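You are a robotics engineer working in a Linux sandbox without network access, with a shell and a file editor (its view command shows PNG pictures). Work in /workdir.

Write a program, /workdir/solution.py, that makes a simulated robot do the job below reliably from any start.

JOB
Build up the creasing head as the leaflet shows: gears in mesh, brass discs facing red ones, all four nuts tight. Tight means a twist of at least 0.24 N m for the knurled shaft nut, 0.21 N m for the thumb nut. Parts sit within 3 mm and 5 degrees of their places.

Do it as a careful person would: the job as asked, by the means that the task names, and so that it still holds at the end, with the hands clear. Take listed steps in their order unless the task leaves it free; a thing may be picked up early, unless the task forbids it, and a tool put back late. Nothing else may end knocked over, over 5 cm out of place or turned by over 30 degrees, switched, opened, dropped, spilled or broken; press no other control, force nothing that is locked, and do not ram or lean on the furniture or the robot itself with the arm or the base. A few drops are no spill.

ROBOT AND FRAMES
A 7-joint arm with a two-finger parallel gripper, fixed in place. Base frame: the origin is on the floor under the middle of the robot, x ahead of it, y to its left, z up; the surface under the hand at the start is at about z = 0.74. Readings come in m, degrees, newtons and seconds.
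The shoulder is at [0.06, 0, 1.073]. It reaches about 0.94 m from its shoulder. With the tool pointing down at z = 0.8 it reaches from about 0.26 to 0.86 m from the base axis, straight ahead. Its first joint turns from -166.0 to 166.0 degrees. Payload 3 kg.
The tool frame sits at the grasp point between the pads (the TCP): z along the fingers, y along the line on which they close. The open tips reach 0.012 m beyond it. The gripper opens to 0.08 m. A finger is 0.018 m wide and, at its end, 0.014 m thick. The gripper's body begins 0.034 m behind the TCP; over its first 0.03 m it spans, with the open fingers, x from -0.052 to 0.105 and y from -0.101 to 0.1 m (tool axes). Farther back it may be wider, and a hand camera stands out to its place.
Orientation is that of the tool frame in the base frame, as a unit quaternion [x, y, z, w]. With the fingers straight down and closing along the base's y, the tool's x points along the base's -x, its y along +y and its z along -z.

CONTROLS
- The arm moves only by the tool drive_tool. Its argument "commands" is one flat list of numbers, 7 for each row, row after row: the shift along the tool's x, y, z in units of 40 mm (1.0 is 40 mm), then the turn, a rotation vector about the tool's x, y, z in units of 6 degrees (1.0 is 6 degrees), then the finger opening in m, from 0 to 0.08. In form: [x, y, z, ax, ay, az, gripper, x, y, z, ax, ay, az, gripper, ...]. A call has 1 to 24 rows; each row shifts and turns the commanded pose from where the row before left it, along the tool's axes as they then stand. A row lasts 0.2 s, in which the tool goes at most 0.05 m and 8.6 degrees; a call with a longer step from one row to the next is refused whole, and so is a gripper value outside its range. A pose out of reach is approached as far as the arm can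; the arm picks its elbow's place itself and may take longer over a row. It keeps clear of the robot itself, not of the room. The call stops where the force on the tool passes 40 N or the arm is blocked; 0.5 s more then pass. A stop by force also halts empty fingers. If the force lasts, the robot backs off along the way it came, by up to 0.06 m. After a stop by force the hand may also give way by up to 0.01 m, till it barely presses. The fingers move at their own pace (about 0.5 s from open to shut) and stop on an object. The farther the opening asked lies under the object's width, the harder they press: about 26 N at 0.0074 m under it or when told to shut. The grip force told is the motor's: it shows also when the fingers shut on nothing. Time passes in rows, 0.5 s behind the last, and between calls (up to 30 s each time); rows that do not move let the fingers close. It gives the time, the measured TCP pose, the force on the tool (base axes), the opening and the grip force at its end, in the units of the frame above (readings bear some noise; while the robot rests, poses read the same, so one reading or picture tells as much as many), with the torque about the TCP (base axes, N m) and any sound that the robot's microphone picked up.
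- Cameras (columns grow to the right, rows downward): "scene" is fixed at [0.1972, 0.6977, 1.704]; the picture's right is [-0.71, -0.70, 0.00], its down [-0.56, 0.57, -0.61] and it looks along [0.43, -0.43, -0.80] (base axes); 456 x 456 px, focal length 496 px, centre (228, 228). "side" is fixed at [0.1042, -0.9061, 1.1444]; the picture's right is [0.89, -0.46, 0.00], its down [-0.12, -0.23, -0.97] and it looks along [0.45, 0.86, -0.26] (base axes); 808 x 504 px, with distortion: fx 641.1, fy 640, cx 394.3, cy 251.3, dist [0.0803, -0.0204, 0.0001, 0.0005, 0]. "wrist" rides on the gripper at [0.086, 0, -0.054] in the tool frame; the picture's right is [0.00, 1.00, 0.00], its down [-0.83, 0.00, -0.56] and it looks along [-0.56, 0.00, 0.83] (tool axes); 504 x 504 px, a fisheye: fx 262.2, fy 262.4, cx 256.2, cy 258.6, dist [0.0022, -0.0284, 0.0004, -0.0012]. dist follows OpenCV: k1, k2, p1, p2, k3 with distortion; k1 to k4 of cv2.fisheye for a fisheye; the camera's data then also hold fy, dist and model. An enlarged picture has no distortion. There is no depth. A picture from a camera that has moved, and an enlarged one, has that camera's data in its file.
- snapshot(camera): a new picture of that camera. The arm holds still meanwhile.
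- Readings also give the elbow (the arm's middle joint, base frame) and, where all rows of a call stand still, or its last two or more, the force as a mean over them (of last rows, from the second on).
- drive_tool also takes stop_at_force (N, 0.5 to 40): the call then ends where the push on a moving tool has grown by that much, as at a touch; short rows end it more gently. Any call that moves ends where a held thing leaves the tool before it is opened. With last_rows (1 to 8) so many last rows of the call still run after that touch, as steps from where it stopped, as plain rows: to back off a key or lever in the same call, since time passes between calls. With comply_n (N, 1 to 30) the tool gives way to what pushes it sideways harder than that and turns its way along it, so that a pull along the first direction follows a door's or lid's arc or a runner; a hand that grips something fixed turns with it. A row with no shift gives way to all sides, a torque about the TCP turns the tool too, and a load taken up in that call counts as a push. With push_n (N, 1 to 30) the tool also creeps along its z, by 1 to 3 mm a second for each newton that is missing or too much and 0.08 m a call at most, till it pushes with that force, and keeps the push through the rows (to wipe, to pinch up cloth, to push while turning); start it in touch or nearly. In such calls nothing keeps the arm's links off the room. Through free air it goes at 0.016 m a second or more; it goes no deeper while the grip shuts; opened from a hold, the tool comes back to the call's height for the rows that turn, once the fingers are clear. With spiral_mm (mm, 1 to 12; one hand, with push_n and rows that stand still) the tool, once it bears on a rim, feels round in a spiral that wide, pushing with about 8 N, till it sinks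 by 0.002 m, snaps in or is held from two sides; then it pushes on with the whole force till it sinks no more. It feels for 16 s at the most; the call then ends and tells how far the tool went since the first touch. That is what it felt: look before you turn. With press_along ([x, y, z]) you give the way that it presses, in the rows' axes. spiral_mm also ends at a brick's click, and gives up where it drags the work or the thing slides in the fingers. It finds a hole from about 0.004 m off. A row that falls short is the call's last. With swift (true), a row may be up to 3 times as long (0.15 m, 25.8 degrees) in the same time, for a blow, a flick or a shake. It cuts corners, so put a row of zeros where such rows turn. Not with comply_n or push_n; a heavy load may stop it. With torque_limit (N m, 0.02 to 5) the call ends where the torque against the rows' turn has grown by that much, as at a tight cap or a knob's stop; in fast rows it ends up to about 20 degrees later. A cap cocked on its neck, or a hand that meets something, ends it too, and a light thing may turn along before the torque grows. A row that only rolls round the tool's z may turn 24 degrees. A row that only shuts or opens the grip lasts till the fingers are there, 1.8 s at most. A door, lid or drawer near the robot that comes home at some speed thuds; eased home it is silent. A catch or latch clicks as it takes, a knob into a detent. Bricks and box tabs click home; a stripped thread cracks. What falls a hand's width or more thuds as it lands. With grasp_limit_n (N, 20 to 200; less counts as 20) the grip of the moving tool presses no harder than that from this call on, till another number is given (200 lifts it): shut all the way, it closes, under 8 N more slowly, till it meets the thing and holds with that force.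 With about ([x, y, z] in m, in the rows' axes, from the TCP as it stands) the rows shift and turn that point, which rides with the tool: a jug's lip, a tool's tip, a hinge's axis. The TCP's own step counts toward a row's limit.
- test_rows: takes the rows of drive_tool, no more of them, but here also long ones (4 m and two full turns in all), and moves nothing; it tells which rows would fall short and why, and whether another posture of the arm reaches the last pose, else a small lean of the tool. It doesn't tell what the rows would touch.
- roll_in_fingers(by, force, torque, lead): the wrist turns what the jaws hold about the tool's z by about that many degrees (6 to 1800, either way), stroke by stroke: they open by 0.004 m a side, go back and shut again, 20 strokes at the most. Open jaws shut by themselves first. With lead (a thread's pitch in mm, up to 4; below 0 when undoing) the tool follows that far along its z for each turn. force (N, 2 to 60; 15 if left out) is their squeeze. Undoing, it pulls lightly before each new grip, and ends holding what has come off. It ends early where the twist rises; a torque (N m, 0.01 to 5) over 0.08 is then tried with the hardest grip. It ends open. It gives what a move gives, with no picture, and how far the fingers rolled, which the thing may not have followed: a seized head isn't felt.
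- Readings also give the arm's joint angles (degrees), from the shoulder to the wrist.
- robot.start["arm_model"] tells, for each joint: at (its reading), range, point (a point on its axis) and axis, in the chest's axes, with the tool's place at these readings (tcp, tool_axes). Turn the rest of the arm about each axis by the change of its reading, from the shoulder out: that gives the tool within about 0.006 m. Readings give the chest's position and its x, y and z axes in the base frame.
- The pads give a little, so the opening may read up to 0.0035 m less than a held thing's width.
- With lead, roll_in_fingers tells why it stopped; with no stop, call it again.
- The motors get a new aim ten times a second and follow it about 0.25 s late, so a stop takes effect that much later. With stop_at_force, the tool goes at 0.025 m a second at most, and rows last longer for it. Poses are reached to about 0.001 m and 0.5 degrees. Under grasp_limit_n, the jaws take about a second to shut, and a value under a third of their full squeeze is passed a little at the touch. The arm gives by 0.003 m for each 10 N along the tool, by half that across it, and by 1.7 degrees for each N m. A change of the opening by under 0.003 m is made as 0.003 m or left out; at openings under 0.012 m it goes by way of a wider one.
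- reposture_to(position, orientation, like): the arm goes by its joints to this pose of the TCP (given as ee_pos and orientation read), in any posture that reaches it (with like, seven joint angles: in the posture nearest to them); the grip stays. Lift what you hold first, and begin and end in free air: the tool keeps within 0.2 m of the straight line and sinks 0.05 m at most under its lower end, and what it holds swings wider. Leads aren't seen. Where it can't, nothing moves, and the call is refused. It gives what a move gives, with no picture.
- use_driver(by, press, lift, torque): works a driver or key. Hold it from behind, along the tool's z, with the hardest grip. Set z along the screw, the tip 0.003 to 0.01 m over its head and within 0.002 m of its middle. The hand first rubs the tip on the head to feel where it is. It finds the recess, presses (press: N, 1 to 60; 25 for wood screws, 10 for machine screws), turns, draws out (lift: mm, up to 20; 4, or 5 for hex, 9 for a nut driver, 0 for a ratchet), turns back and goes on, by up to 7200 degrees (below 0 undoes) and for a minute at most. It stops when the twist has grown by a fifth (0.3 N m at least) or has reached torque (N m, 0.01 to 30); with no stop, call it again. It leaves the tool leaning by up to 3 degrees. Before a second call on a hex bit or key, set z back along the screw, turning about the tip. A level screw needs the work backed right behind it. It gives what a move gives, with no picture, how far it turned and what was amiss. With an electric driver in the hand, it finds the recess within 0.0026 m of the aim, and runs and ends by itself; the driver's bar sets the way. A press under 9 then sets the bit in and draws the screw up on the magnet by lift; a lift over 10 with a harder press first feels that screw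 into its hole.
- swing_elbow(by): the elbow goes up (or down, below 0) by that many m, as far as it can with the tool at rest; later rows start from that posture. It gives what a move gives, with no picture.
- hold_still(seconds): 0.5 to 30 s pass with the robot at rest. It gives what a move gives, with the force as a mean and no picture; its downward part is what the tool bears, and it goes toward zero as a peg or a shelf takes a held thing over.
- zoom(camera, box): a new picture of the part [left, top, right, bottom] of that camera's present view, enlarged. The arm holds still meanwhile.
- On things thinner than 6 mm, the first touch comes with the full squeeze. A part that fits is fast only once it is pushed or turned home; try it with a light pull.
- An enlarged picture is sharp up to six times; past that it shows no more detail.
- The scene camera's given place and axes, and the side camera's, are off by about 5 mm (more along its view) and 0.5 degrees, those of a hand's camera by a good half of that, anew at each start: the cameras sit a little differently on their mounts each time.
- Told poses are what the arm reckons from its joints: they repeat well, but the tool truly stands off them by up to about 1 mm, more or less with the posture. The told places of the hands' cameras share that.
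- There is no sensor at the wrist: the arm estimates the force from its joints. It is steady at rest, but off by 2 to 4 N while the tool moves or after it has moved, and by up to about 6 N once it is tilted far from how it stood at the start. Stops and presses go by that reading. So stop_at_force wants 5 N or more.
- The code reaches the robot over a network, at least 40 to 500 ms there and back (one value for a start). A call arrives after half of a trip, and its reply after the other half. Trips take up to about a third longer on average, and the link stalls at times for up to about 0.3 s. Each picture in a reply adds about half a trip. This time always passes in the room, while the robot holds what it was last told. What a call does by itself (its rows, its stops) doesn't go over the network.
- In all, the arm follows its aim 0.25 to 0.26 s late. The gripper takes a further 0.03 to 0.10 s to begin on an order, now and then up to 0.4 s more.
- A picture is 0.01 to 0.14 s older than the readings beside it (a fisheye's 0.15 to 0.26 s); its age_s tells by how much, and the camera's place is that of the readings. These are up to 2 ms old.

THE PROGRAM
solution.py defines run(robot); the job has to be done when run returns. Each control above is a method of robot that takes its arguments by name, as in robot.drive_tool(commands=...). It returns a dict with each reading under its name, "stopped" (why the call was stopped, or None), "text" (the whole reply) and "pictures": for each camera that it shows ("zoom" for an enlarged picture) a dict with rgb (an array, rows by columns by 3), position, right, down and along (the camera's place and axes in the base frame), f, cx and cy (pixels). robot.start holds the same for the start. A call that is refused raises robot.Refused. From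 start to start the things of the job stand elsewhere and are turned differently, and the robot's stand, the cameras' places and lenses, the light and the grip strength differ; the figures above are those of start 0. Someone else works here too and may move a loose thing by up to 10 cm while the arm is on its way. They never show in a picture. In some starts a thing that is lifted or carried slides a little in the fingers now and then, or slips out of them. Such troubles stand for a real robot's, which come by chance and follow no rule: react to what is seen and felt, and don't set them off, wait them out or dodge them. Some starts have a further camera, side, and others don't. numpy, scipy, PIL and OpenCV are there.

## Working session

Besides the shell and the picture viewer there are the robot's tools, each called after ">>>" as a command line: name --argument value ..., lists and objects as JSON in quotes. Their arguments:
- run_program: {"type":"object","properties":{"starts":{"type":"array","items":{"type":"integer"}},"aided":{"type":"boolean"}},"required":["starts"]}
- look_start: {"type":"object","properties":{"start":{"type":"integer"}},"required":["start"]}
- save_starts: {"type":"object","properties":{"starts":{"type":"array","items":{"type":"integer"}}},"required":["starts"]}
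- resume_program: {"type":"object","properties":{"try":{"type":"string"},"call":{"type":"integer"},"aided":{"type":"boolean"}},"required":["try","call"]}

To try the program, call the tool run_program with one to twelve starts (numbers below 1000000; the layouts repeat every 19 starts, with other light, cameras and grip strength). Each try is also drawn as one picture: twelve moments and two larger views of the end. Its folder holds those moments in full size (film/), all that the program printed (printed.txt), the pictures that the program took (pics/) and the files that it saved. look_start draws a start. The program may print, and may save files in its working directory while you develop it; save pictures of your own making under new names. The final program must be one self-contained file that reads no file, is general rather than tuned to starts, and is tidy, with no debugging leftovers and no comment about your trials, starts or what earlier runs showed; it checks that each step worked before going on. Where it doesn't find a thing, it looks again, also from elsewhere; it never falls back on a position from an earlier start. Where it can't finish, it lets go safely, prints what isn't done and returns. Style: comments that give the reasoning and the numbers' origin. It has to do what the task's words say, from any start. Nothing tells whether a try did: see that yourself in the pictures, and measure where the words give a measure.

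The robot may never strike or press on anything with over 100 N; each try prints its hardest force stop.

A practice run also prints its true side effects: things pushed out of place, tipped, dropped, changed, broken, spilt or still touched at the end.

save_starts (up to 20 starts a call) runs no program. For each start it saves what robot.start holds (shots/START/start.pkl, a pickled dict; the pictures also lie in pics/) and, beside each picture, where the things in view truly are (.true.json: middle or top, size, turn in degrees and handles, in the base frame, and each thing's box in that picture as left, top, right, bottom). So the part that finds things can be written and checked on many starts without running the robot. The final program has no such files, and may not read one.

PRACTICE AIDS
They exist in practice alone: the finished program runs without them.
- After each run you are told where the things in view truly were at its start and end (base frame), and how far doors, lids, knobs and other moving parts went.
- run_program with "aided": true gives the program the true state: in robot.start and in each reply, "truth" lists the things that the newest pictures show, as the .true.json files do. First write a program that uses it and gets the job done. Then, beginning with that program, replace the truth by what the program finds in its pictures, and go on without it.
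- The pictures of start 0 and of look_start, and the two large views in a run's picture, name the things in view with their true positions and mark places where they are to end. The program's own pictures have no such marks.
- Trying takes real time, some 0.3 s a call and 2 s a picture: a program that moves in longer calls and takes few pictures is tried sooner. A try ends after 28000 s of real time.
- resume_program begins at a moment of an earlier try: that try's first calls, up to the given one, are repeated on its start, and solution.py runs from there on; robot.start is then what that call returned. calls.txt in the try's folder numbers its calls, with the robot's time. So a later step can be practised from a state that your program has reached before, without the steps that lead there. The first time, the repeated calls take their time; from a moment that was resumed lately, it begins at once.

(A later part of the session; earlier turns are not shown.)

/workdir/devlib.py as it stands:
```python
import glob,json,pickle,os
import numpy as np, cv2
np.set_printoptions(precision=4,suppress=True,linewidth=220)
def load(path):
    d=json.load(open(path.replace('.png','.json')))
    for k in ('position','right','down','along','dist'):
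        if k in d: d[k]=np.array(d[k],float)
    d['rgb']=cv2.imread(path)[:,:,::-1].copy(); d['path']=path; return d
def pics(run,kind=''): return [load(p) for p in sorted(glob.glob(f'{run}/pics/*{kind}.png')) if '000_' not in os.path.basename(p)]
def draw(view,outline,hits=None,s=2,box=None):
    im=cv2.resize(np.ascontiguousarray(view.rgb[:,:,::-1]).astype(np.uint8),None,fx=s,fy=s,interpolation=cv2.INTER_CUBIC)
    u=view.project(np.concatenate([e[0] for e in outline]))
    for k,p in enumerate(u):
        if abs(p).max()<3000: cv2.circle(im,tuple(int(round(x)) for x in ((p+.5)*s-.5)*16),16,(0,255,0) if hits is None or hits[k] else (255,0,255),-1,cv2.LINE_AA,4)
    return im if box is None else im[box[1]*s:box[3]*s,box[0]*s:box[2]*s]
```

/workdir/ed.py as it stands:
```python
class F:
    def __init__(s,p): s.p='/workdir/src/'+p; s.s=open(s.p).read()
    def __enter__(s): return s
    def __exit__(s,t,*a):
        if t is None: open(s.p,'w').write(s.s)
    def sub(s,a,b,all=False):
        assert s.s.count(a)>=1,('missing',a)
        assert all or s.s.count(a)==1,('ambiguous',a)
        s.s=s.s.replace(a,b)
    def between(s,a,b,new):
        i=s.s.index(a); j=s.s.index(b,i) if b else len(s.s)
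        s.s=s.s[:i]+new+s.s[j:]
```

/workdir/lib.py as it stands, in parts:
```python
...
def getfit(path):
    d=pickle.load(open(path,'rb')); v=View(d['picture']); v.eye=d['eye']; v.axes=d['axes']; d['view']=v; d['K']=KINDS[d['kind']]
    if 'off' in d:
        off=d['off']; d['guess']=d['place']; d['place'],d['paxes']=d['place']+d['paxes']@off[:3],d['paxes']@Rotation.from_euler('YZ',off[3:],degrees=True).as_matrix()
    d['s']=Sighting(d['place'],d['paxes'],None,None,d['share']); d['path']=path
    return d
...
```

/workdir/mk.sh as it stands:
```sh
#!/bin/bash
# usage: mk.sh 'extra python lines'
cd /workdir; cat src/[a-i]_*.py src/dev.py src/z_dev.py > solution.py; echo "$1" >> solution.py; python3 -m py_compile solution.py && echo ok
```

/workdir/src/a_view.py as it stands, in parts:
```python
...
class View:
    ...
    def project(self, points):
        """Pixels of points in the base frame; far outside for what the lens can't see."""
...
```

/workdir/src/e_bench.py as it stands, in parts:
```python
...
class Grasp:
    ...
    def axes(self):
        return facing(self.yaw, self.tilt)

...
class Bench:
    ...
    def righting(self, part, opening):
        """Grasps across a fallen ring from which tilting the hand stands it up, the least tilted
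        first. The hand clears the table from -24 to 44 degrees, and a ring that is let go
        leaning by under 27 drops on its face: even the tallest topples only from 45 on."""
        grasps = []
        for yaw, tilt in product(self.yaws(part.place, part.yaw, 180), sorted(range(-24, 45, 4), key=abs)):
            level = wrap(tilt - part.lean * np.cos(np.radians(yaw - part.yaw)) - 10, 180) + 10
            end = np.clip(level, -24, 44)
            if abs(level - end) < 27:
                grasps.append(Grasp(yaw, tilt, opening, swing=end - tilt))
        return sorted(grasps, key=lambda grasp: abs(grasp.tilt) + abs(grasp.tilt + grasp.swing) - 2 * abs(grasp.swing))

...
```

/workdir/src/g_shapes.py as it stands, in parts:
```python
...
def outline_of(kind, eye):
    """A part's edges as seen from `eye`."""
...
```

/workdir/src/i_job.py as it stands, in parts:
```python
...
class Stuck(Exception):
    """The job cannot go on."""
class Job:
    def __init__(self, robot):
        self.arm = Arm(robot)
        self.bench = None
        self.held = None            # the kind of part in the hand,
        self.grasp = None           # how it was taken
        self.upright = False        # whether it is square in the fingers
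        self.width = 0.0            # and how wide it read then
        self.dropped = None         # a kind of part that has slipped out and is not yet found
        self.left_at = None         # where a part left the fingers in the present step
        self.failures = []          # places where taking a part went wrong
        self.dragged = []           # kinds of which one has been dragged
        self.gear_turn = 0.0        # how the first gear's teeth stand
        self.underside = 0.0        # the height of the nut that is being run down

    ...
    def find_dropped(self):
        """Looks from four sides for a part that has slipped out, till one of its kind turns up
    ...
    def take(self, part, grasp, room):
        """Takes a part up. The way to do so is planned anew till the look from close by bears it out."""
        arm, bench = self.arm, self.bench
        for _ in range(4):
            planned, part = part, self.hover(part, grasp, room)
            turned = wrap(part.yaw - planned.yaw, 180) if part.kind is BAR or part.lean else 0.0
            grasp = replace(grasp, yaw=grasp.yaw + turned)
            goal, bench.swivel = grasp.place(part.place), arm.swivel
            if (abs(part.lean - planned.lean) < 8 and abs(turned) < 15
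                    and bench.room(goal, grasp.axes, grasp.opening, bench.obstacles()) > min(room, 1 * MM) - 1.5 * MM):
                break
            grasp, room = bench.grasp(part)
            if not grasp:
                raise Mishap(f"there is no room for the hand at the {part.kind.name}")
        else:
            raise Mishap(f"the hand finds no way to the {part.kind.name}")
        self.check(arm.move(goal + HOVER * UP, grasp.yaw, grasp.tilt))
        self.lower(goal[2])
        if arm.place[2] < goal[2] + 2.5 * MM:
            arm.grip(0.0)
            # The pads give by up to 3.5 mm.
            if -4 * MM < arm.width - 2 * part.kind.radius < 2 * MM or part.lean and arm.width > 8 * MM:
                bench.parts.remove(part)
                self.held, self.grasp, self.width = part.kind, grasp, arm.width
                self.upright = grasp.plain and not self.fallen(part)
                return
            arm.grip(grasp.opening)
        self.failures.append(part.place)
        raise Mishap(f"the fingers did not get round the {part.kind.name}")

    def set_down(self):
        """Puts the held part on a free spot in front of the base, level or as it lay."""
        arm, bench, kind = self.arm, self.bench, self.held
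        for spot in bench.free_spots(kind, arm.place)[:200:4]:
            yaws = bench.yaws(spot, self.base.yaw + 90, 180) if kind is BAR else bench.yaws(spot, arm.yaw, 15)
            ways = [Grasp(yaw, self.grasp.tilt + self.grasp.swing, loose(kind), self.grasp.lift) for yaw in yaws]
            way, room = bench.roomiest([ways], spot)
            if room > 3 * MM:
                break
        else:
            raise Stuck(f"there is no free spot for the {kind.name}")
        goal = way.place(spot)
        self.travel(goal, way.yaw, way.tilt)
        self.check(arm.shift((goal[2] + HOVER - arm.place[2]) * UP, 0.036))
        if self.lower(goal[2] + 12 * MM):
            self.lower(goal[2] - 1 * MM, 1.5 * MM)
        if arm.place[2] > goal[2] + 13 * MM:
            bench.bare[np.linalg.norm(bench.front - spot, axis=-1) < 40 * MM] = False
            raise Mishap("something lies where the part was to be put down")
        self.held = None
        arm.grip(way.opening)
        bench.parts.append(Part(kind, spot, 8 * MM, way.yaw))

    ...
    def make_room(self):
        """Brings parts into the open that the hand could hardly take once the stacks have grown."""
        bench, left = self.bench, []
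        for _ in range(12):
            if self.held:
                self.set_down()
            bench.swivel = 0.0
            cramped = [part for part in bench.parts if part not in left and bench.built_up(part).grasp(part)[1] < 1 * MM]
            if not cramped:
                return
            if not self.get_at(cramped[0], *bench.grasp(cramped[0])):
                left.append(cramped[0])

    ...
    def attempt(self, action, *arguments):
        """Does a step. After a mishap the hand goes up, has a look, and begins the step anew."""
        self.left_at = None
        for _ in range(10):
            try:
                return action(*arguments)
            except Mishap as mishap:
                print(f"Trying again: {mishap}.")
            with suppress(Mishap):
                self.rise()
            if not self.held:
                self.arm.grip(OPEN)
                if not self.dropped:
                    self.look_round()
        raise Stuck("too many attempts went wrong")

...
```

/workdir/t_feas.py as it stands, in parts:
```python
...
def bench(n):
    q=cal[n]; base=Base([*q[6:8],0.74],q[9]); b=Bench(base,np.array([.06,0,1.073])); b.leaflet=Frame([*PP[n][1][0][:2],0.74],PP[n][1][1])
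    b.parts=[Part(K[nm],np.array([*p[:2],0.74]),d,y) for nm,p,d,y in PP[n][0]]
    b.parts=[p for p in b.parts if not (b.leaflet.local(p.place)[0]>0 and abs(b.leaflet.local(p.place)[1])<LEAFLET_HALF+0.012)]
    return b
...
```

>>> run_program --starts '[1,7,10]'

```text
start 1: the program ran to its end; ended at 118 s after 49 calls; force stops 0; side effects: none; picture: runs/027_start1/film.png
truly, at the start (base frame, m): drive gear middle [0.739, 0.246, 0.746], turned 169.0 degrees; short blue spacer middle [0.683, -0.176, 0.746], turned -97.0 degrees; brass creasing disc middle [0.784, 0.119, 0.747], turned -132.0 degrees; long yellow spacer middle [0.841, -0.032, 0.754], turned -84.0 degrees; brass creasing disc middle [0.575, 0.298, 0.747], turned -147.0 degrees; medium green spacer middle [0.809, 0.044, 0.75], turned 171.0 degrees; brass creasing disc middle [0.614, 0.128, 0.747], turned -146.0 degrees; drive gear middle [0.51, 0.154, 0.746], turned -99.0 degrees; short blue spacer middle [0.799, -0.19, 0.746], turned 101.0 degrees; red grooved disc middle [0.863, -0.226, 0.747], turned -85.0 degrees; long yellow spacer middle [0.543, 0.465, 0.754], turned -124.0 degrees; red grooved disc middle [0.459, -0.287, 0.747], turned -21.0 degrees; medium green spacer middle [0.741, 0.38, 0.75], turned 135.0 degrees; red grooved disc middle [0.571, -0.076, 0.747], turned 51.0 degrees; bridge bar middle [0.488, 0.036, 0.746], turned -173.0 degrees; knurled shaft nut middle [0.401, -0.133, 0.747], turned -40.0 degrees
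truly, at the end (base frame, m): drive gear middle [0.739, 0.246, 0.746], turned 169.0 degrees; short blue spacer middle [0.683, -0.176, 0.746], turned -97.0 degrees; brass creasing disc middle [0.784, 0.119, 0.747], turned -132.0 degrees; long yellow spacer middle [0.504, -0.178, 0.754], turned 164.0 degrees; brass creasing disc middle [0.575, 0.298, 0.747], turned -147.0 degrees; medium green spacer middle [0.809, 0.044, 0.75], turned 171.0 degrees; brass creasing disc middle [0.614, 0.128, 0.747], turned -146.0 degrees; drive gear middle [0.51, 0.154, 0.746], turned -99.0 degrees; short blue spacer middle [0.799, -0.19, 0.746], turned 101.0 degrees; red grooved disc middle [0.863, -0.226, 0.747], turned -85.0 degrees; long yellow spacer middle [0.543, 0.465, 0.754], turned -124.0 degrees; red grooved disc middle [0.459, -0.287, 0.747], turned -21.0 degrees; medium green spacer middle [0.741, 0.38, 0.75], turned 135.0 degrees; red grooved disc middle [0.571, -0.076, 0.747], turned 51.0 degrees; bridge bar middle [0.488, 0.036, 0.746], turned -173.0 degrees; knurled shaft nut middle [0.401, -0.133, 0.747], turned -40.0 degrees
()
    ~~~~~~~~~^^^^^^
  File "solution.py", line 1590, in fetch
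    if not self.get_at(*self.choose(kind)):
                        ~~~~~~~~~~~^^^^^^
  File "solution.py", line 1904, in g
    r=f(self,*a,**k); log(name,fmt(self,a,r)); return r
  File "solution.py", line 1425, in choose
    self.find_dropped()
    ~~~~~~~~~~~~~~~~~^^
  File "solution.py", line 1904, in g
    r=f(self,*a,**k); log(name,fmt(self,a,r)); return r
  File "solution.py", line 1370, in find_dropped
    spot = arm.shoulder + unit(near - arm.shoulder) * min(np.linalg.norm(near - arm.shoulder), 0.72)
                               ~~~~~^~~~~~~~~~~~~~
TypeError: unsupported operand type(s) for -: 'NoneType' and 'float'

start 7: the program ran to its end; ended at 76 s after 37 calls; force stops 0; side effects: none; picture: runs/027_start7/film.png
truly, at the start (base frame, m): drive gear middle [0.519, 0.346, 0.746], turned -38.0 degrees; short blue spacer middle [0.704, -0.284, 0.746], turned 88.0 degrees; brass creasing disc middle [0.746, 0.251, 0.747], turned 36.0 degrees; long yellow spacer middle [0.768, 0.185, 0.754], turned 2.0 degrees; brass creasing disc middle [0.551, 0.465, 0.747], turned -136.0 degrees; medium green spacer middle [0.425, -0.178, 0.75], turned -126.0 degrees; brass creasing disc middle [0.573, 0.197, 0.747], turned -35.0 degrees; drive gear middle [0.73, 0.541, 0.746], turned 158.0 degrees; short blue spacer middle [0.696, -0.127, 0.746], turned -81.0 degrees; red grooved disc middle [0.547, -0.145, 0.747], turned 59.0 degrees; long yellow spacer middle [0.745, 0.34, 0.754], turned 93.0 degrees; red grooved disc middle [0.571, -0.228, 0.747], turned 41.0 degrees; medium green spacer middle [0.679, 0.282, 0.75], turned -113.0 degrees; red grooved disc middle [0.815, -0.206, 0.747], turned -71.0 degrees; bridge bar middle [0.489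, -0.03, 0.746], turned -29.0 degrees; knurled shaft nut middle [0.749, -0.124, 0.747], turned 82.0 degrees
truly, at the end (base frame, m): drive gear middle [0.519, 0.346, 0.746], turned -38.0 degrees; short blue spacer middle [0.704, -0.284, 0.746], turned 88.0 degrees; brass creasing disc middle [0.746, 0.251, 0.747], turned 36.0 degrees; long yellow spacer middle [0.768, 0.185, 0.754], turned 2.0 degrees; brass creasing disc middle [0.551, 0.465, 0.747], turned -136.0 degrees; medium green spacer middle [0.425, -0.178, 0.75], turned -126.0 degrees; brass creasing disc middle [0.573, 0.197, 0.747], turned -35.0 degrees; drive gear middle [0.73, 0.541, 0.746], turned 158.0 degrees; short blue spacer middle [0.696, -0.127, 0.746], turned -81.0 degrees; red grooved disc middle [0.547, -0.145, 0.747], turned 59.0 degrees; long yellow spacer middle [0.525, 0.267, 0.754], turned 129.0 degrees; red grooved disc middle [0.571, -0.228, 0.747], turned 41.0 degrees; medium green spacer middle [0.679, 0.282, 0.75], turned -113.0 degrees; red grooved disc middle [0.815, -0.206, 0.747], turned -71.0 degrees; bridge bar middle [0.489, -0.03, 0.746], turned -29.0 degrees; knurled shaft nut middle [0.749, -0.124, 0.747], turned 82.0 degrees
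()
    ~~~~~~~~~^^^^^^
  File "solution.py", line 1590, in fetch
    if not self.get_at(*self.choose(kind)):
                        ~~~~~~~~~~~^^^^^^
  File "solution.py", line 1904, in g
    r=f(self,*a,**k); log(name,fmt(self,a,r)); return r
  File "solution.py", line 1425, in choose
    self.find_dropped()
    ~~~~~~~~~~~~~~~~~^^
  File "solution.py", line 1904, in g
    r=f(self,*a,**k); log(name,fmt(self,a,r)); return r
  File "solution.py", line 1370, in find_dropped
    spot = arm.shoulder + unit(near - arm.shoulder) * min(np.linalg.norm(near - arm.shoulder), 0.72)
                               ~~~~~^~~~~~~~~~~~~~
TypeError: unsupported operand type(s) for -: 'NoneType' and 'float'

start 10: the program ran to its end; ended at 86 s after 37 calls; force stops 0; side effects: none; picture: runs/027_start10/film.png
truly, at the start (base frame, m): drive gear middle [0.713, 0.367, 0.746], turned 153.0 degrees; short blue spacer middle [0.561, -0.289, 0.746], turned 105.0 degrees; brass creasing disc middle [0.637, 0.088, 0.747], turned -82.0 degrees; long yellow spacer middle [0.722, -0.251, 0.754], turned -134.0 degrees; brass creasing disc middle [0.431, 0.166, 0.747], turned -43.0 degrees; medium green spacer middle [0.573, -0.346, 0.75], turned -14.0 degrees; brass creasing disc middle [0.822, 0.102, 0.747], turned -145.0 degrees; drive gear middle [0.6, -0.113, 0.746], turned 64.0 degrees; short blue spacer middle [0.746, -0.512, 0.746], turned -76.0 degrees; red grooved disc middle [0.657, -0.394, 0.747], turned -111.0 degrees; long yellow spacer middle [0.747, 0.144, 0.754], turned 64.0 degrees; red grooved disc middle [0.854, -0.162, 0.747], turned 67.0 degrees; medium green spacer middle [0.842, 0.361, 0.75], turned 10.0 degrees; red grooved disc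 middle [0.64, -0.25, 0.747], turned -18.0 degrees; bridge bar middle [0.498, -0.133, 0.746], turned 84.0 degrees; knurled shaft nut middle [0.82, -0.25, 0.747], turned -94.0 degrees
truly, at the end (base frame, m): drive gear middle [0.713, 0.367, 0.746], turned 153.0 degrees; short blue spacer middle [0.561, -0.289, 0.746], turned 105.0 degrees; brass creasing disc middle [0.637, 0.088, 0.747], turned -82.0 degrees; long yellow spacer middle [0.722, -0.251, 0.754], turned -134.0 degrees; brass creasing disc middle [0.431, 0.166, 0.747], turned -43.0 degrees; medium green spacer middle [0.573, -0.346, 0.75], turned -14.0 degrees; brass creasing disc middle [0.822, 0.102, 0.747], turned -145.0 degrees; drive gear middle [0.6, -0.113, 0.746], turned 64.0 degrees; short blue spacer middle [0.746, -0.512, 0.746], turned -76.0 degrees; red grooved disc middle [0.657, -0.394, 0.747], turned -111.0 degrees; long yellow spacer middle [0.56, 0.153, 0.754], turned -1.0 degrees; red grooved disc middle [0.854, -0.162, 0.747], turned 67.0 degrees; medium green spacer middle [0.842, 0.361, 0.75], turned 10.0 degrees; red grooved disc middle [0.64, -0.25, 0.747], turned -18.0 degrees; bridge bar middle [0.498, -0.133, 0.746], turned 84.0 degrees; knurled shaft nut middle [0.82, -0.25, 0.747], turned -94.0 degrees
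()
    ~~~~~~~~~^^^^^^
  File "solution.py", line 1590, in fetch
    if not self.get_at(*self.choose(kind)):
                        ~~~~~~~~~~~^^^^^^
  File "solution.py", line 1904, in g
    r=f(self,*a,**k); log(name,fmt(self,a,r)); return r
  File "solution.py", line 1425, in choose
    self.find_dropped()
    ~~~~~~~~~~~~~~~~~^^
  File "solution.py", line 1904, in g
    r=f(self,*a,**k); log(name,fmt(self,a,r)); return r
  File "solution.py", line 1370, in find_dropped
    spot = arm.shoulder + unit(near - arm.shoulder) * min(np.linalg.norm(near - arm.shoulder), 0.72)
                               ~~~~~^~~~~~~~~~~~~~
TypeError: unsupported operand type(s) for -: 'NoneType' and 'float'
```

```bash
cd /workdir && python3 - <<'EOF'
from ed import F
with F('e_bench.py') as f:
    f.sub("The hand clears the table from -24 to 44 degrees","The hand clears the table from -26 to 42 degrees")
    f.sub("sorted(range(-24, 45, 4), key=abs)","sorted(range(-26, 43, 4), key=abs)")
    f.sub("np.clip(level, -24, 44)","np.clip(level, -26, 42)")
with F('i_job.py') as f:
    f.sub("""        self.grasp = None           # how it was taken
""","""        self.source = None          # where it lay,
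        self.grasp = None           # how it was taken,
""")
    f.sub("self.held, self.grasp, self.width = part.kind, grasp, arm.width","self.held, self.source, self.grasp, self.width = part.kind, part.place, grasp, arm.width")
    f.sub('''            raise Stuck(f"there is no free spot for the {kind.name}")
''','''            spot, way = self.source, self.grasp
''')
    f.sub('"""Puts the held part on a free spot in front of the base, level or as it lay."""','"""Puts the held part on a free spot in front of the base, or else back where it lay."""')
    f.sub("""        self.left_at = None
        for _ in range(10):""","""        if not self.dropped:
            self.left_at = None
        for _ in range(10):""")
    f.sub("""                self.set_down()
            bench.swivel = 0.0
""","""                self.set_down()
            if self.dropped:
                self.find_dropped()
            bench.swivel = 0.0
""")
EOF
./mk.sh 'LAST=0
def HOOK(job): trial(job,[(topple,YELLOW),(topple,GREEN),(topple,BLUE),(topple,THUMB_NUT),(drop_at,YELLOW,-0.2,0.1,0.15)])'; cat feas.txt
```

```text
ok
0 4s staged 5 
1 3s staged 4 
2 16s staged 6 shaft[186, -42] 22,-12L,5/22,-12L,5; blue[160, -122] -90,-12LA,2/-90,-12LA,2
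3 4s staged 6 
4 3s staged 6 
5 7s staged 5 bridge[-70, -7] NONE/NONE; yellow[88, 98] 60,4L,5/165,-4L,5; blue[36, -136] 135,-16LA,4/135,-16LA,4
6 5s staged 8 bridge[-106, 25] -81,0LA,2/99,36LA,3
7 1s staged 3 
8 4s staged 6 
9 14s staged 7 drive[104, 139] 120,24LA,3/120,24LA,3
10 20s staged 5 red[145, -62] 135,8LA,-1/135,8LA,-1
11 3s staged 6 
12 2s staged 4 
13 5s staged 7 bridge[-116, -48] 94,0,1/94,0LA,3
14 4s staged 4 
15 6s staged 4 
16 7s staged 4 brass[78, 36] -15,12,4/158,-8L,0
17 8s staged 7 bridge[-88, 75] NONE/NONE; green[233, -75] 172,24L,5/172,24L,3
18 19s staged 6 shaft[150, -47] NONE/NONE; blue[89, 70] 158,-8L,4/158,-8L,4; yellow[97, 3] 45,0L,4/150,0L,4
```

>>> run_program --starts '[1,7,10]'

```text
start 1: the program ran to its end; ended at 656 s after 306 calls; force stops 0; side effects: none; picture: runs/028_start1/film.png
truly, at the start (base frame, m): drive gear middle [0.739, 0.246, 0.746], turned 169.0 degrees; short blue spacer middle [0.683, -0.176, 0.746], turned -97.0 degrees; brass creasing disc middle [0.784, 0.119, 0.747], turned -132.0 degrees; long yellow spacer middle [0.841, -0.032, 0.754], turned -84.0 degrees; brass creasing disc middle [0.575, 0.298, 0.747], turned -147.0 degrees; medium green spacer middle [0.809, 0.044, 0.75], turned 171.0 degrees; brass creasing disc middle [0.614, 0.128, 0.747], turned -146.0 degrees; drive gear middle [0.51, 0.154, 0.746], turned -99.0 degrees; short blue spacer middle [0.799, -0.19, 0.746], turned 101.0 degrees; red grooved disc middle [0.863, -0.226, 0.747], turned -85.0 degrees; long yellow spacer middle [0.543, 0.465, 0.754], turned -124.0 degrees; red grooved disc middle [0.459, -0.287, 0.747], turned -21.0 degrees; medium green spacer middle [0.741, 0.38, 0.75], turned 135.0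 degrees; red grooved disc middle [0.571, -0.076, 0.747], turned 51.0 degrees; bridge bar middle [0.488, 0.036, 0.746], turned -173.0 degrees; knurled shaft nut middle [0.401, -0.133, 0.747], turned -40.0 degrees
truly, at the end (base frame, m): drive gear middle [0.739, 0.246, 0.746], turned 169.0 degrees; short blue spacer middle [0.461, -0.099, 0.746], turned 57.0 degrees; brass creasing disc middle [0.784, 0.119, 0.747], turned -132.0 degrees; long yellow spacer middle [0.505, -0.04, 0.754], turned 156.0 degrees; brass creasing disc middle [0.575, 0.298, 0.747], turned -147.0 degrees; medium green spacer middle [0.809, 0.044, 0.75], turned 171.0 degrees; brass creasing disc middle [0.614, 0.128, 0.747], turned -146.0 degrees; drive gear middle [0.51, 0.154, 0.746], turned -99.0 degrees; short blue spacer middle [0.799, -0.19, 0.746], turned 101.0 degrees; red grooved disc middle [0.863, -0.226, 0.747], turned -85.0 degrees; long yellow spacer middle [0.543, 0.465, 0.754], turned -124.0 degrees; red grooved disc middle [0.459, -0.287, 0.747], turned -21.0 degrees; medium green spacer middle [0.52, -0.131, 0.75], turned -166.0 degrees; red grooved disc middle [0.571, -0.076, 0.747], turned 51.0 degrees; bridge bar middle [0.488, 0.036, 0.746], turned -173.0 degrees; knurled shaft nut middle [0.401, -0.133, 0.747], turned -40.0 degrees
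Trying again: the medium green spacer slipped out of the fingers.
Trying again: the medium green spacer slipped out of the fingers.
done 1 sim 656s real 786s

start 7: the program ran to its end; ended at 730 s after 352 calls; force stops 0; side effects: none; picture: runs/028_start7/film.png
truly, at the start (base frame, m): drive gear middle [0.519, 0.346, 0.746], turned -38.0 degrees; short blue spacer middle [0.704, -0.284, 0.746], turned 88.0 degrees; brass creasing disc middle [0.746, 0.251, 0.747], turned 36.0 degrees; long yellow spacer middle [0.768, 0.185, 0.754], turned 2.0 degrees; brass creasing disc middle [0.551, 0.465, 0.747], turned -136.0 degrees; medium green spacer middle [0.425, -0.178, 0.75], turned -126.0 degrees; brass creasing disc middle [0.573, 0.197, 0.747], turned -35.0 degrees; drive gear middle [0.73, 0.541, 0.746], turned 158.0 degrees; short blue spacer middle [0.696, -0.127, 0.746], turned -81.0 degrees; red grooved disc middle [0.547, -0.145, 0.747], turned 59.0 degrees; long yellow spacer middle [0.745, 0.34, 0.754], turned 93.0 degrees; red grooved disc middle [0.571, -0.228, 0.747], turned 41.0 degrees; medium green spacer middle [0.679, 0.282, 0.75], turned -113.0 degrees; red grooved disc middle [0.815, -0.206, 0.747], turned -71.0 degrees; bridge bar middle [0.489, -0.03, 0.746], turned -29.0 degrees; knurled shaft nut middle [0.749, -0.124, 0.747], turned 82.0 degrees
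truly, at the end (base frame, m): drive gear middle [0.519, 0.346, 0.746], turned -38.0 degrees; short blue spacer middle [0.44, 0.084, 0.746], turned 58.0 degrees; brass creasing disc middle [0.746, 0.251, 0.747], turned 36.0 degrees; long yellow spacer middle [0.768, 0.185, 0.754], turned 2.0 degrees; brass creasing disc middle [0.551, 0.465, 0.747], turned -136.0 degrees; medium green spacer middle [0.5, 0.13, 0.75], turned 39.0 degrees; brass creasing disc middle [0.573, 0.197, 0.747], turned -35.0 degrees; drive gear middle [0.73, 0.541, 0.746], turned 158.0 degrees; short blue spacer middle [0.696, -0.127, 0.746], turned -81.0 degrees; red grooved disc middle [0.547, -0.145, 0.747], turned 59.0 degrees; long yellow spacer middle [0.516, 0.054, 0.754], turned -75.0 degrees; red grooved disc middle [0.571, -0.228, 0.747], turned 41.0 degrees; medium green spacer middle [0.679, 0.282, 0.75], turned -113.0 degrees; red grooved disc middle [0.815, -0.206, 0.747], turned -71.0 degrees; bridge bar middle [0.489, -0.03, 0.746], turned -29.0 degrees; knurled shaft nut middle [0.749, -0.124, 0.747], turned 82.0 degrees
Trying again: the long yellow spacer is no longer where it was seen.
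Trying again: the long yellow spacer slipped out of the fingers.
Trying again: the long yellow spacer cannot be made out from close by.
Trying again: the long yellow spacer cannot be made out from close by.
Trying again: the long yellow spacer cannot be made out from close by.
done 1 sim 730s real 940s

start 10: the program ran to its end; ended at 566 s after 251 calls; force stops 0; side effects: none; picture: runs/028_start10/film.png
truly, at the start (base frame, m): drive gear middle [0.713, 0.367, 0.746], turned 153.0 degrees; short blue spacer middle [0.561, -0.289, 0.746], turned 105.0 degrees; brass creasing disc middle [0.637, 0.088, 0.747], turned -82.0 degrees; long yellow spacer middle [0.722, -0.251, 0.754], turned -134.0 degrees; brass creasing disc middle [0.431, 0.166, 0.747], turned -43.0 degrees; medium green spacer middle [0.573, -0.346, 0.75], turned -14.0 degrees; brass creasing disc middle [0.822, 0.102, 0.747], turned -145.0 degrees; drive gear middle [0.6, -0.113, 0.746], turned 64.0 degrees; short blue spacer middle [0.746, -0.512, 0.746], turned -76.0 degrees; red grooved disc middle [0.657, -0.394, 0.747], turned -111.0 degrees; long yellow spacer middle [0.747, 0.144, 0.754], turned 64.0 degrees; red grooved disc middle [0.854, -0.162, 0.747], turned 67.0 degrees; medium green spacer middle [0.842, 0.361, 0.75], turned 10.0 degrees; red grooved disc middle [0.64, -0.25, 0.747], turned -18.0 degrees; bridge bar middle [0.498, -0.133, 0.746], turned 84.0 degrees; knurled shaft nut middle [0.82, -0.25, 0.747], turned -94.0 degrees
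truly, at the end (base frame, m): 
done 1 sim 566s real 659s
```

```bash
cd /workdir && for s in 1 7 10; do echo "--- $s"; grep -E "####  |choose|FALLEN|PRINT|search|take " runs/028_start$s/log.txt | sed -E 's/ F \[.*//; s/ aside 0//; s/ spacer//' | cut -c1-130; done
```

```text
--- 1
[22 44s] ####  topple long yellow []
[22 44s] choose long yellow at [131.5, -31.7] doubt 3.1 yaw 90 tilt 0 op 44 lift 0 swing 0 room 2.2
[22 44s] choose long yellow at [131.5, -31.7] doubt 3.1 yaw 90 tilt 0 op 44 lift 0 swing 0 room 2.2
[34 79s] take width 0.0273 grip 21.1 z 0.7551
[40 91s] choose long yellow at [-145.0, -160.0] doubt 8.0 yaw 90 tilt 0 op 44 lift 0 swing 0 room 5.0
[47 103s] take width 0.0276 grip 20.9 z 0.7539
[60 127s] take width 0.0277 grip 21.0 z 0.7567
[70 147s] choose long yellow at [-147.9, -198.0] doubt 4.0 yaw 90 tilt 0 op 44 lift 0 swing 0 room 5.0
[73 154s]   FALLEN long yellow share 0.82 [-146.7, -197.2, 0.0] yaw -97 lean 90 4s
[77 169s]   FALLEN long yellow share 0.70 [-146.4, -196.5, 0.0] yaw -99 lean 89 4s
[80 181s] take width 0.0268 grip 21.3 z 0.7564
[87 196s] choose long yellow at [-145.0, -265.0] doubt 8.0 yaw 90 tilt 0 op 44 lift 0 swing 0 room 5.0
[94 211s] take width 0.0276 grip 21.3 z 0.7538
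[102 225s] ####  topple medium green []
[102 225s] choose medium green at [31.4, 379.4] doubt 4.1 yaw 82 tilt 0 op 44 lift 0 swing 0 room 3.4
[110 240s] take width 0.0268 grip 21.3 z 0.757
[120 258s] choose medium green at [-137.4, 222.3] doubt 2.5 yaw 90 tilt 0 op 44 lift 0 swing 0 room 5.0
[123 265s]   FALLEN medium green share 0.77 [-139.0, 221.6, 0.0] yaw 45 lean 90 3s
[127 276s]   FALLEN medium green share 0.60 [-140.0, 220.6, 0.0] yaw 46 lean 89 3s
[130 286s] take width 0.0269 grip 20.7 z 0.7566
[133 293s] PRINT Trying again: the medium green slipped out of the fingers.
[137 297s] choose medium green at [-232.6, 216.5] doubt 2.7 yaw 90 tilt 0 op 44 lift 0 swing 0 room 5.0
[140 303s]   FALLEN medium green share 0.80 [-233.4, 217.2, 0.0] yaw 45 lean 90 4s
[144 315s]   FALLEN medium green share 0.64 [-233.5, 216.0, 0.0] yaw -136 lean 89 4s
[147 326s] take width 0.0268 grip 21.2 z 0.7568
[154 341s] choose medium green at [-295.0, 215.0] doubt 8.0 yaw 90 tilt 0 op 44 lift 0 swing 0 room 5.0
[161 354s] take width 0.0269 grip 21.3 z 0.7539
[162 355s] PRINT Trying again: the medium green slipped out of the fingers.
[166 360s] choose medium green at [-277.9, 219.2] doubt 2.6 yaw 90 tilt 0 op 44 lift 0 swing 0 room 5.0
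[172 374s] take width 0.0269 grip 20.6 z 0.7539
[181 391s] ####  topple short blue []
[181 391s] choose short blue at [-25.4, -176.3] doubt 2.1 yaw 90 tilt 0 op 44 lift 0 swing 0 room 5.0
[189 405s] take width 0.0271 grip 21.4 z 0.757
[200 426s]   FALLEN short blue share 0.86 [-144.2, -173.5, 0.0] yaw 136 lean 90 4s
[200 426s] choose short blue at [-144.2, -173.5] doubt 1.5 yaw 136 tilt -26 op 44 lift 0 swing 68 room 5.1
[204 440s]   FALLEN short blue share 0.78 [-143.9, -173.6, 0.0] yaw 135 lean 90 3s
[207 451s] take width 0.0268 grip 21.3 z 0.7573
[213 464s] choose short blue at [-145.0, -235.0] doubt 8.0 yaw 90 tilt 0 op 44 lift 0 swing 0 room 5.0
[220 478s] take width 0.0273 grip 21.3 z 0.7535
[228 494s] ####  topple thumb nut []
[228 494s] choose thumb nut at [-81.0, -405.6] doubt 6.7 yaw 90 tilt 0 op 44 lift 0 swing 0 room 5.0
[236 509s] take width 0.0269 grip 21.1 z 0.7562
[247 529s]   FALLEN thumb nut share 0.76 [-143.5, -350.9, 0.0] yaw -99 lean 90 4s
[247 529s] choose thumb nut at [-143.5, -350.9] doubt 1.5 yaw -99 tilt 42 op 44 lift 0 swing -68 room 4.6
[251 542s]   FALLEN thumb nut share 0.64 [-143.4, -350.8, 0.0] yaw 81 lean 90 3s
[254 552s] take width 0.0274 grip 21.4 z 0.756
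[260 565s] choose thumb nut at [-145.0, -295.0] doubt 8.0 yaw 90 tilt 0 op 44 lift 0 swing 0 room 5.0
[267 581s] take width 0.0273 grip 21.2 z 0.7538
[275 598s] ####  drop_at long yellow [-0.2, 0.1, 0.15]
[275 598s] choose long yellow at [-219.5, -37.8] doubt 2.9 yaw 90 tilt 0 op 44 lift 0 swing 0 room 5.0
[282 611s] take width 0.0276 grip 20.4 z 0.7534
[289 623s] choose long yellow at [-197.4, 97.7] doubt 3.0 yaw 90 tilt 0 op 44 lift 0 swing 0 room 5.0
[295 636s] take width 0.0276 grip 21.5 z 0.7537
--- 7
[22 40s] ####  topple long yellow []
[22 40s] choose long yellow at [85.1, 291.2] doubt 6.1 yaw 90 tilt 0 op 44 lift 0 swing 0 room 5.0
[30 61s] take width 0.0276 grip 24.3 z 0.7554
[40 78s] choose long yellow at [-135.5, 217.6] doubt 4.2 yaw 90 tilt 0 op 44 lift 0 swing 0 room 5.0
[43 84s]   FALLEN long yellow share 0.77 [-136.6, 217.2, 0.0] yaw -140 lean 90 3s
[47 94s]   FALLEN long yellow share 0.82 [-136.3, 216.8, 0.0] yaw -141 lean 90 4s
[50 103s] take width 0.0267 grip 24.0 z 0.7557
[57 117s] choose long yellow at [-205.0, 215.0] doubt 8.0 yaw 90 tilt 0 op 44 lift 0 swing 0 room 5.0
[61 123s] PRINT Trying again: the long yellow is no longer where it was seen.
[64 127s] choose long yellow at [-190.1, 224.4] doubt 2.9 yaw 90 tilt 0 op 44 lift 0 swing 0 room 5.0
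[70 138s] take width 0.0273 grip 22.9 z 0.7528
[78 151s] ####  topple medium green []
[78 151s] choose medium green at [-235.7, -227.4] doubt 2.9 yaw 90 tilt 0 op 44 lift 0 swing 0 room 5.0
[86 164s] take width 0.0273 grip 24.1 z 0.7566
[96 182s] choose medium green at [-280.8, -248.0] doubt 3.0 yaw 90 tilt 0 op 44 lift 0 swing 0 room 5.0
[100 190s]   FALLEN medium green share 0.75 [-281.3, -247.7, 0.0] yaw -120 lean 90 4s
[105 202s]   FALLEN medium green share 0.78 [-281.2, -247.5, 0.0] yaw -120 lean 89 4s
[108 212s] take width 0.0273 grip 24.0 z 0.7566
[115 225s] choose medium green at [-235.0, -295.0] doubt 8.0 yaw 90 tilt 0 op 44 lift 0 swing 0 room 5.0
[122 237s] take width 0.0273 grip 24.2 z 0.7523
[132 253s] ####  topple short blue []
[132 253s] choose short blue at [43.6, -336.8] doubt 6.9 yaw 90 tilt 0 op 44 lift 0 swing 0 room 5.0
[139 266s] take width 0.0273 grip 23.9 z 0.756
[150 284s]   FALLEN short blue share 0.79 [-159.0, -327.9, 0.0] yaw -179 lean 90 3s
[150 284s] choose short blue at [-159.0, -327.9] doubt 1.5 yaw 1 tilt 42 op 44 lift 0 swing -68 room 3.5
[154 294s]   FALLEN short blue share 0.51 [-160.2, -328.7, 0.0] yaw 180 lean 85 3s
[157 304s] take width 0.0267 grip 24.4 z 0.756
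[163 316s] choose short blue at [-220.0, -325.0] doubt 8.0 yaw 90 tilt 0 op 44 lift 0 swing 0 room 5.0
[170 328s] take width 0.0273 grip 24.0 z 0.7526
[178 343s] ####  topple thumb nut []
[178 343s] choose thumb nut at [-25.1, 309.9] doubt 5.6 yaw 90 tilt 0 op 44 lift 0 swing 0 room 5.0
[185 356s] take width 0.027 grip 23.8 z 0.7564
[196 374s]   FALLEN thumb nut share 0.72 [-205.6, 353.7, 0.0] yaw -90 lean 90 5s
[196 374s] choose thumb nut at [-205.6, 353.7] doubt 1.5 yaw 90 tilt 42 op 44 lift 0 swing -68 room 4.6
[199 385s]   FALLEN thumb nut share 0.53 [-207.4, 349.6, 14.9] yaw -87 lean 88 5s
[202 396s] take width 0.0261 grip 23.9 z 0.7707
[208 409s] choose thumb nut at [-235.0, 305.0] doubt 8.0 yaw 90 tilt 0 op 44 lift 0 swing 0 room 5.0
[215 420s] take width 0.0267 grip 24.7 z 0.7528
[223 435s] ####  drop_at long yellow [-0.2, 0.1, 0.15]
[223 435s] choose long yellow at [-143.0, 8.1] doubt 5.0 yaw 90 tilt 0 op 44 lift 0 swing 0 room 5.0
[230 448s] take width 0.027 grip 24.4 z 0.7527
[232 450s] PRINT Trying again: the long yellow slipped out of the fingers.
[236 454s]   FALLEN long yellow share 0.63 [-240.0, 1.8, 0.0] yaw -180 lean 89 4s
[236 454s] choose long yellow at [-240.0, 1.8] doubt 1.5 yaw 90 tilt 0 op 44 lift 0 swing 0 room 4.6
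[240 466s]   FALLEN long yellow share 0.55 [-239.6, -5.7, 6.5] yaw 94 lean 43 3s
[245 481s]   FALLEN long yellow share 0.76 [-238.8, 0.8, 0.0] yaw -1 lean 85 5s
[249 492s]   FALLEN long yellow share 0.53 [-240.8, 1.1, 0.0] yaw -173 lean 86 4s
[252 503s] take width 0.0279 grip 24.1 z 0.7528
[259 514s] choose long yellow at [-160.0, 5.0] doubt 8.0 yaw 90 tilt 0 op 44 lift 0 swing 0 room 5.0
[263 519s]   FALLEN long yellow share 0.65 [-160.0, 5.4, 0.0] yaw -172 lean 90 3s
[267 535s]   FALLEN long yellow share 0.56 [-132.5, 0.2, 10.0] yaw -130 lean 89 2s
[272 548s]   FALLEN long yellow share 0.31 [-143.0, 4.0, 12.1] yaw 149 lean 88 4s
[272 548s] PRINT Trying again: the long yellow cannot be made out from close by.
[275 556s] choose long yellow at [-158.7, 1.8] doubt 2.7 yaw 90 tilt 0 op 44 lift 0 swing 0 room 5.0
[278 563s]   FALLEN long yellow share 0.70 [-160.1, 5.3, 0.0] yaw -172 lean 89 3s
[282 579s]   FALLEN long yellow share 0.67 [-149.2, 10.0, 0.0] yaw -18 lean 37 2s
[287 592s]   FALLEN long yellow share 0.55 [-158.1, 3.9, 0.0] yaw 8 lean 86 3s
[292 612s]   FALLEN long yellow share 0.44 [-149.4, 10.0, 5.8] yaw 131 lean 30 1s
[292 612s] PRINT Trying again: the long yellow cannot be made out from close by.
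[295 616s] choose long yellow at [-161.9, 4.6] doubt 3.6 yaw 90 tilt 0 op 44 lift 0 swing 0 room 5.0
[298 623s]   FALLEN long yellow share 0.69 [-159.8, 5.2, 0.0] yaw -173 lean 90 4s
[302 640s]   FALLEN long yellow share 0.82 [-160.2, 4.5, 0.0] yaw -173 lean 90 2s
[305 649s] take width 0.0267 grip 24.0 z 0.7556
[312 663s] choose long yellow at [-235.0, 110.0] doubt 8.0 yaw 90 tilt 0 op 44 lift 0 swing 0 room 5.0
[317 669s]   FALLEN long yellow share 0.44 [-242.2, 117.9, 0.0] yaw 1 lean 85 4s
[317 669s] PRINT Trying again: the long yellow cannot be made out from close by.
[320 677s] choose long yellow at [-242.2, 127.1] doubt 2.8 yaw 90 tilt 0 op 44 lift 0 swing 0 room 5.0
[327 689s] take width 0.0276 grip 24.1 z 0.7532
[334 697s] choose long yellow at [-197.4, 99.6] doubt 3.2 yaw 112 tilt 0 op 44 lift 0 swing 0 room 3.7
[341 710s] take width 0.027 grip 23.9 z 0.7536
--- 10
[22 45s] ####  topple long yellow []
[22 45s] choose long yellow at [37.1, 246.8] doubt 5.4 yaw 90 tilt 0 op 44 lift 0 swing 0 room 5.0
[30 68s] take width 0.0273 grip 37.7 z 0.756
[40 88s] choose long yellow at [-150.5, 254.1] doubt 4.1 yaw 90 tilt 0 op 44 lift 0 swing 0 room 5.0
[43 95s]   FALLEN long yellow share 0.81 [-150.1, 254.7, 0.0] yaw 89 lean 90 5s
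[47 107s]   FALLEN long yellow share 0.79 [-150.1, 254.8, 0.0] yaw 88 lean 90 4s
[50 118s] take width 0.0265 grip 37.9 z 0.7562
[57 133s] choose long yellow at [-205.0, 215.0] doubt 8.0 yaw 90 tilt 0 op 44 lift 0 swing 0 room 5.0
[64 147s] take width 0.0269 grip 38.1 z 0.753
[72 162s] ####  topple medium green []
[72 162s] choose medium green at [-138.9, -247.2] doubt 4.4 yaw 90 tilt 0 op 44 lift 0 swing 0 room 5.0
[80 176s] take width 0.0267 grip 38.0 z 0.7566
[90 197s] choose medium green at [-203.0, -244.4] doubt 2.8 yaw 90 tilt 0 op 44 lift 0 swing 0 room 5.0
[94 206s]   FALLEN medium green share 0.76 [-204.1, -241.1, 0.0] yaw -104 lean 90 3s
[100 223s]   FALLEN medium green share 0.55 [-202.0, -239.8, 10.5] yaw -104 lean 88 3s
[103 234s] take width 0.0262 grip 37.3 z 0.7667
[110 250s] choose medium green at [-205.0, -310.0] doubt 8.0 yaw 90 tilt 0 op 44 lift 0 swing 0 room 5.0
[117 266s] take width 0.0269 grip 38.0 z 0.7533
[125 282s] ####  topple short blue []
[125 282s] choose short blue at [-148.1, -188.1] doubt 1.6 yaw 90 tilt 0 op 44 lift 0 swing 0 room 5.0
[132 295s] take width 0.0262 grip 38.2 z 0.7564
[143 316s]   FALLEN short blue share 0.50 [-205.4, -233.4, 0.0] yaw 60 lean 90 4s
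[146 328s]   FALLEN short blue share 0.57 [-204.8, -234.7, 0.0] yaw -120 lean 90 3s
[146 328s] choose short blue at [-204.8, -234.7] doubt 1.5 yaw -120 tilt 42 op 44 lift 0 swing -68 room 4.6
[151 346s]   FALLEN short blue share 0.64 [-204.6, -233.5, 0.0] yaw 61 lean 90 4s
[154 358s] take width 0.0265 grip 37.6 z 0.7564
[160 372s] choose short blue at [-205.0, -295.0] doubt 8.0 yaw 90 tilt 0 op 44 lift 0 swing 0 room 5.0
[167 388s] take width 0.0265 grip 38.0 z 0.7525
[175 403s] ####  topple thumb nut []
[175 403s] choose thumb nut at [-96.4, -388.0] doubt 1.8 yaw 90 tilt 0 op 44 lift 0 swing 0 room 5.0
[182 418s] take width 0.0267 grip 38.4 z 0.7562
[193 438s]   FALLEN thumb nut share 0.75 [-141.1, -337.0, 0.0] yaw 78 lean 90 5s
[193 438s] choose thumb nut at [-141.1, -337.0] doubt 1.5 yaw 78 tilt -26 op 44 lift 0 swing 68 room 5.0
[196 452s]   FALLEN thumb nut share 0.69 [-141.1, -336.5, 0.0] yaw -102 lean 90 4s
[199 463s] take width 0.0267 grip 37.8 z 0.7562
[205 476s] choose thumb nut at [-205.0, -340.0] doubt 8.0 yaw 90 tilt 0 op 44 lift 0 swing 0 room 5.0
[213 491s] take width 0.0273 grip 38.1 z 0.7527
[221 507s] ####  drop_at long yellow [-0.2, 0.1, 0.15]
[221 507s] choose long yellow at [-144.5, -97.5] doubt 2.4 yaw 90 tilt 0 op 44 lift 0 swing 0 room 5.0
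[228 520s] take width 0.0269 grip 38.1 z 0.7536
[235 531s] choose long yellow at [-205.1, 99.3] doubt 4.2 yaw 90 tilt 0 op 44 lift 0 swing 0 room 3.3
[241 546s] take width 0.0269 grip 38.5 z 0.7527
```

```bash
cd /workdir && cat fits.py; ls runs/028_start7/fits | grep zf | tr '\n' ' '; python3 - <<'EOF'
from lib import *
ims=[]
for s,c in [(7,154),(7,199),(7,240),(7,249),(7,267),(7,272),(7,282),(7,292),(7,317),(10,100),(10,143),(1,127)]:
    d=getfit(f'runs/028_start{s}/fits/{c:04d}_zfallen.pkl'); v=d['view']
    # wider crop
    P=d['middle']; u=v.project(P); h=v.focal[0]*0.045/np.linalg.norm(P-v.eye); f=330/2/h
    M=np.array([[f,0,165-f*u[0]],[0,f,165-f*u[1]]]); im=cv2.warpAffine(np.clip(v.rgb[:,:,::-1],0,255).astype(np.uint8),M,(330,330),flags=cv2.INTER_CUBIC)
    sg=d['s']; Q=np.concatenate([sg.place+e[0]@sg.axes.T for e in outline_of(d['K'],(v.eye-sg.place)@sg.axes)])
    for p in v.project(Q): cv2.circle(im,tuple(int(x) for x in (M@[*p,1])*16),16,(0,0,255),-1,cv2.LINE_AA,4)
    cv2.drawMarker(im,(165,165),(255,0,0)); cv2.putText(im,f"{s}:{c} {sg.share:.2f}",(3,14),0,0.5,(0,255,255),1); ims.append(im)
cv2.imwrite('v/a.png',np.vstack([np.hstack(ims[i:i+4]) for i in (0,4,8)]))
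EOF
```

```text
from lib import *
run=sys.argv[1]; ims=[]
for n in sys.argv[2:]:
    d=getfit(glob.glob(f'runs/{run}/fits/{int(n):04d}_*')[0]); ims+=[crop(d,overlay=False,gain=1.3),crop(d,gain=1.3)]
mont(ims,'v/a.png',4)
0043_zfallen.pkl 0047_zfallen.pkl 0100_zfallen.pkl 0105_zfallen.pkl 0150_zfallen.pkl 0154_zfallen.pkl 0196_zfallen.pkl 0199_zfallen.pkl 0236_zfallen.pkl 0240_zfallen.pkl 0245_zfallen.pkl 0249_zfallen.pkl 0263_zfallen.pkl 0267_zfallen.pkl 0272_zfallen.pkl 0278_zfallen.pkl 0282_zfallen.pkl 0287_zfallen.pkl 0292_zfallen.pkl 0298_zfallen.pkl 0302_zfallen.pkl 0317_zfallen.pkl 
```

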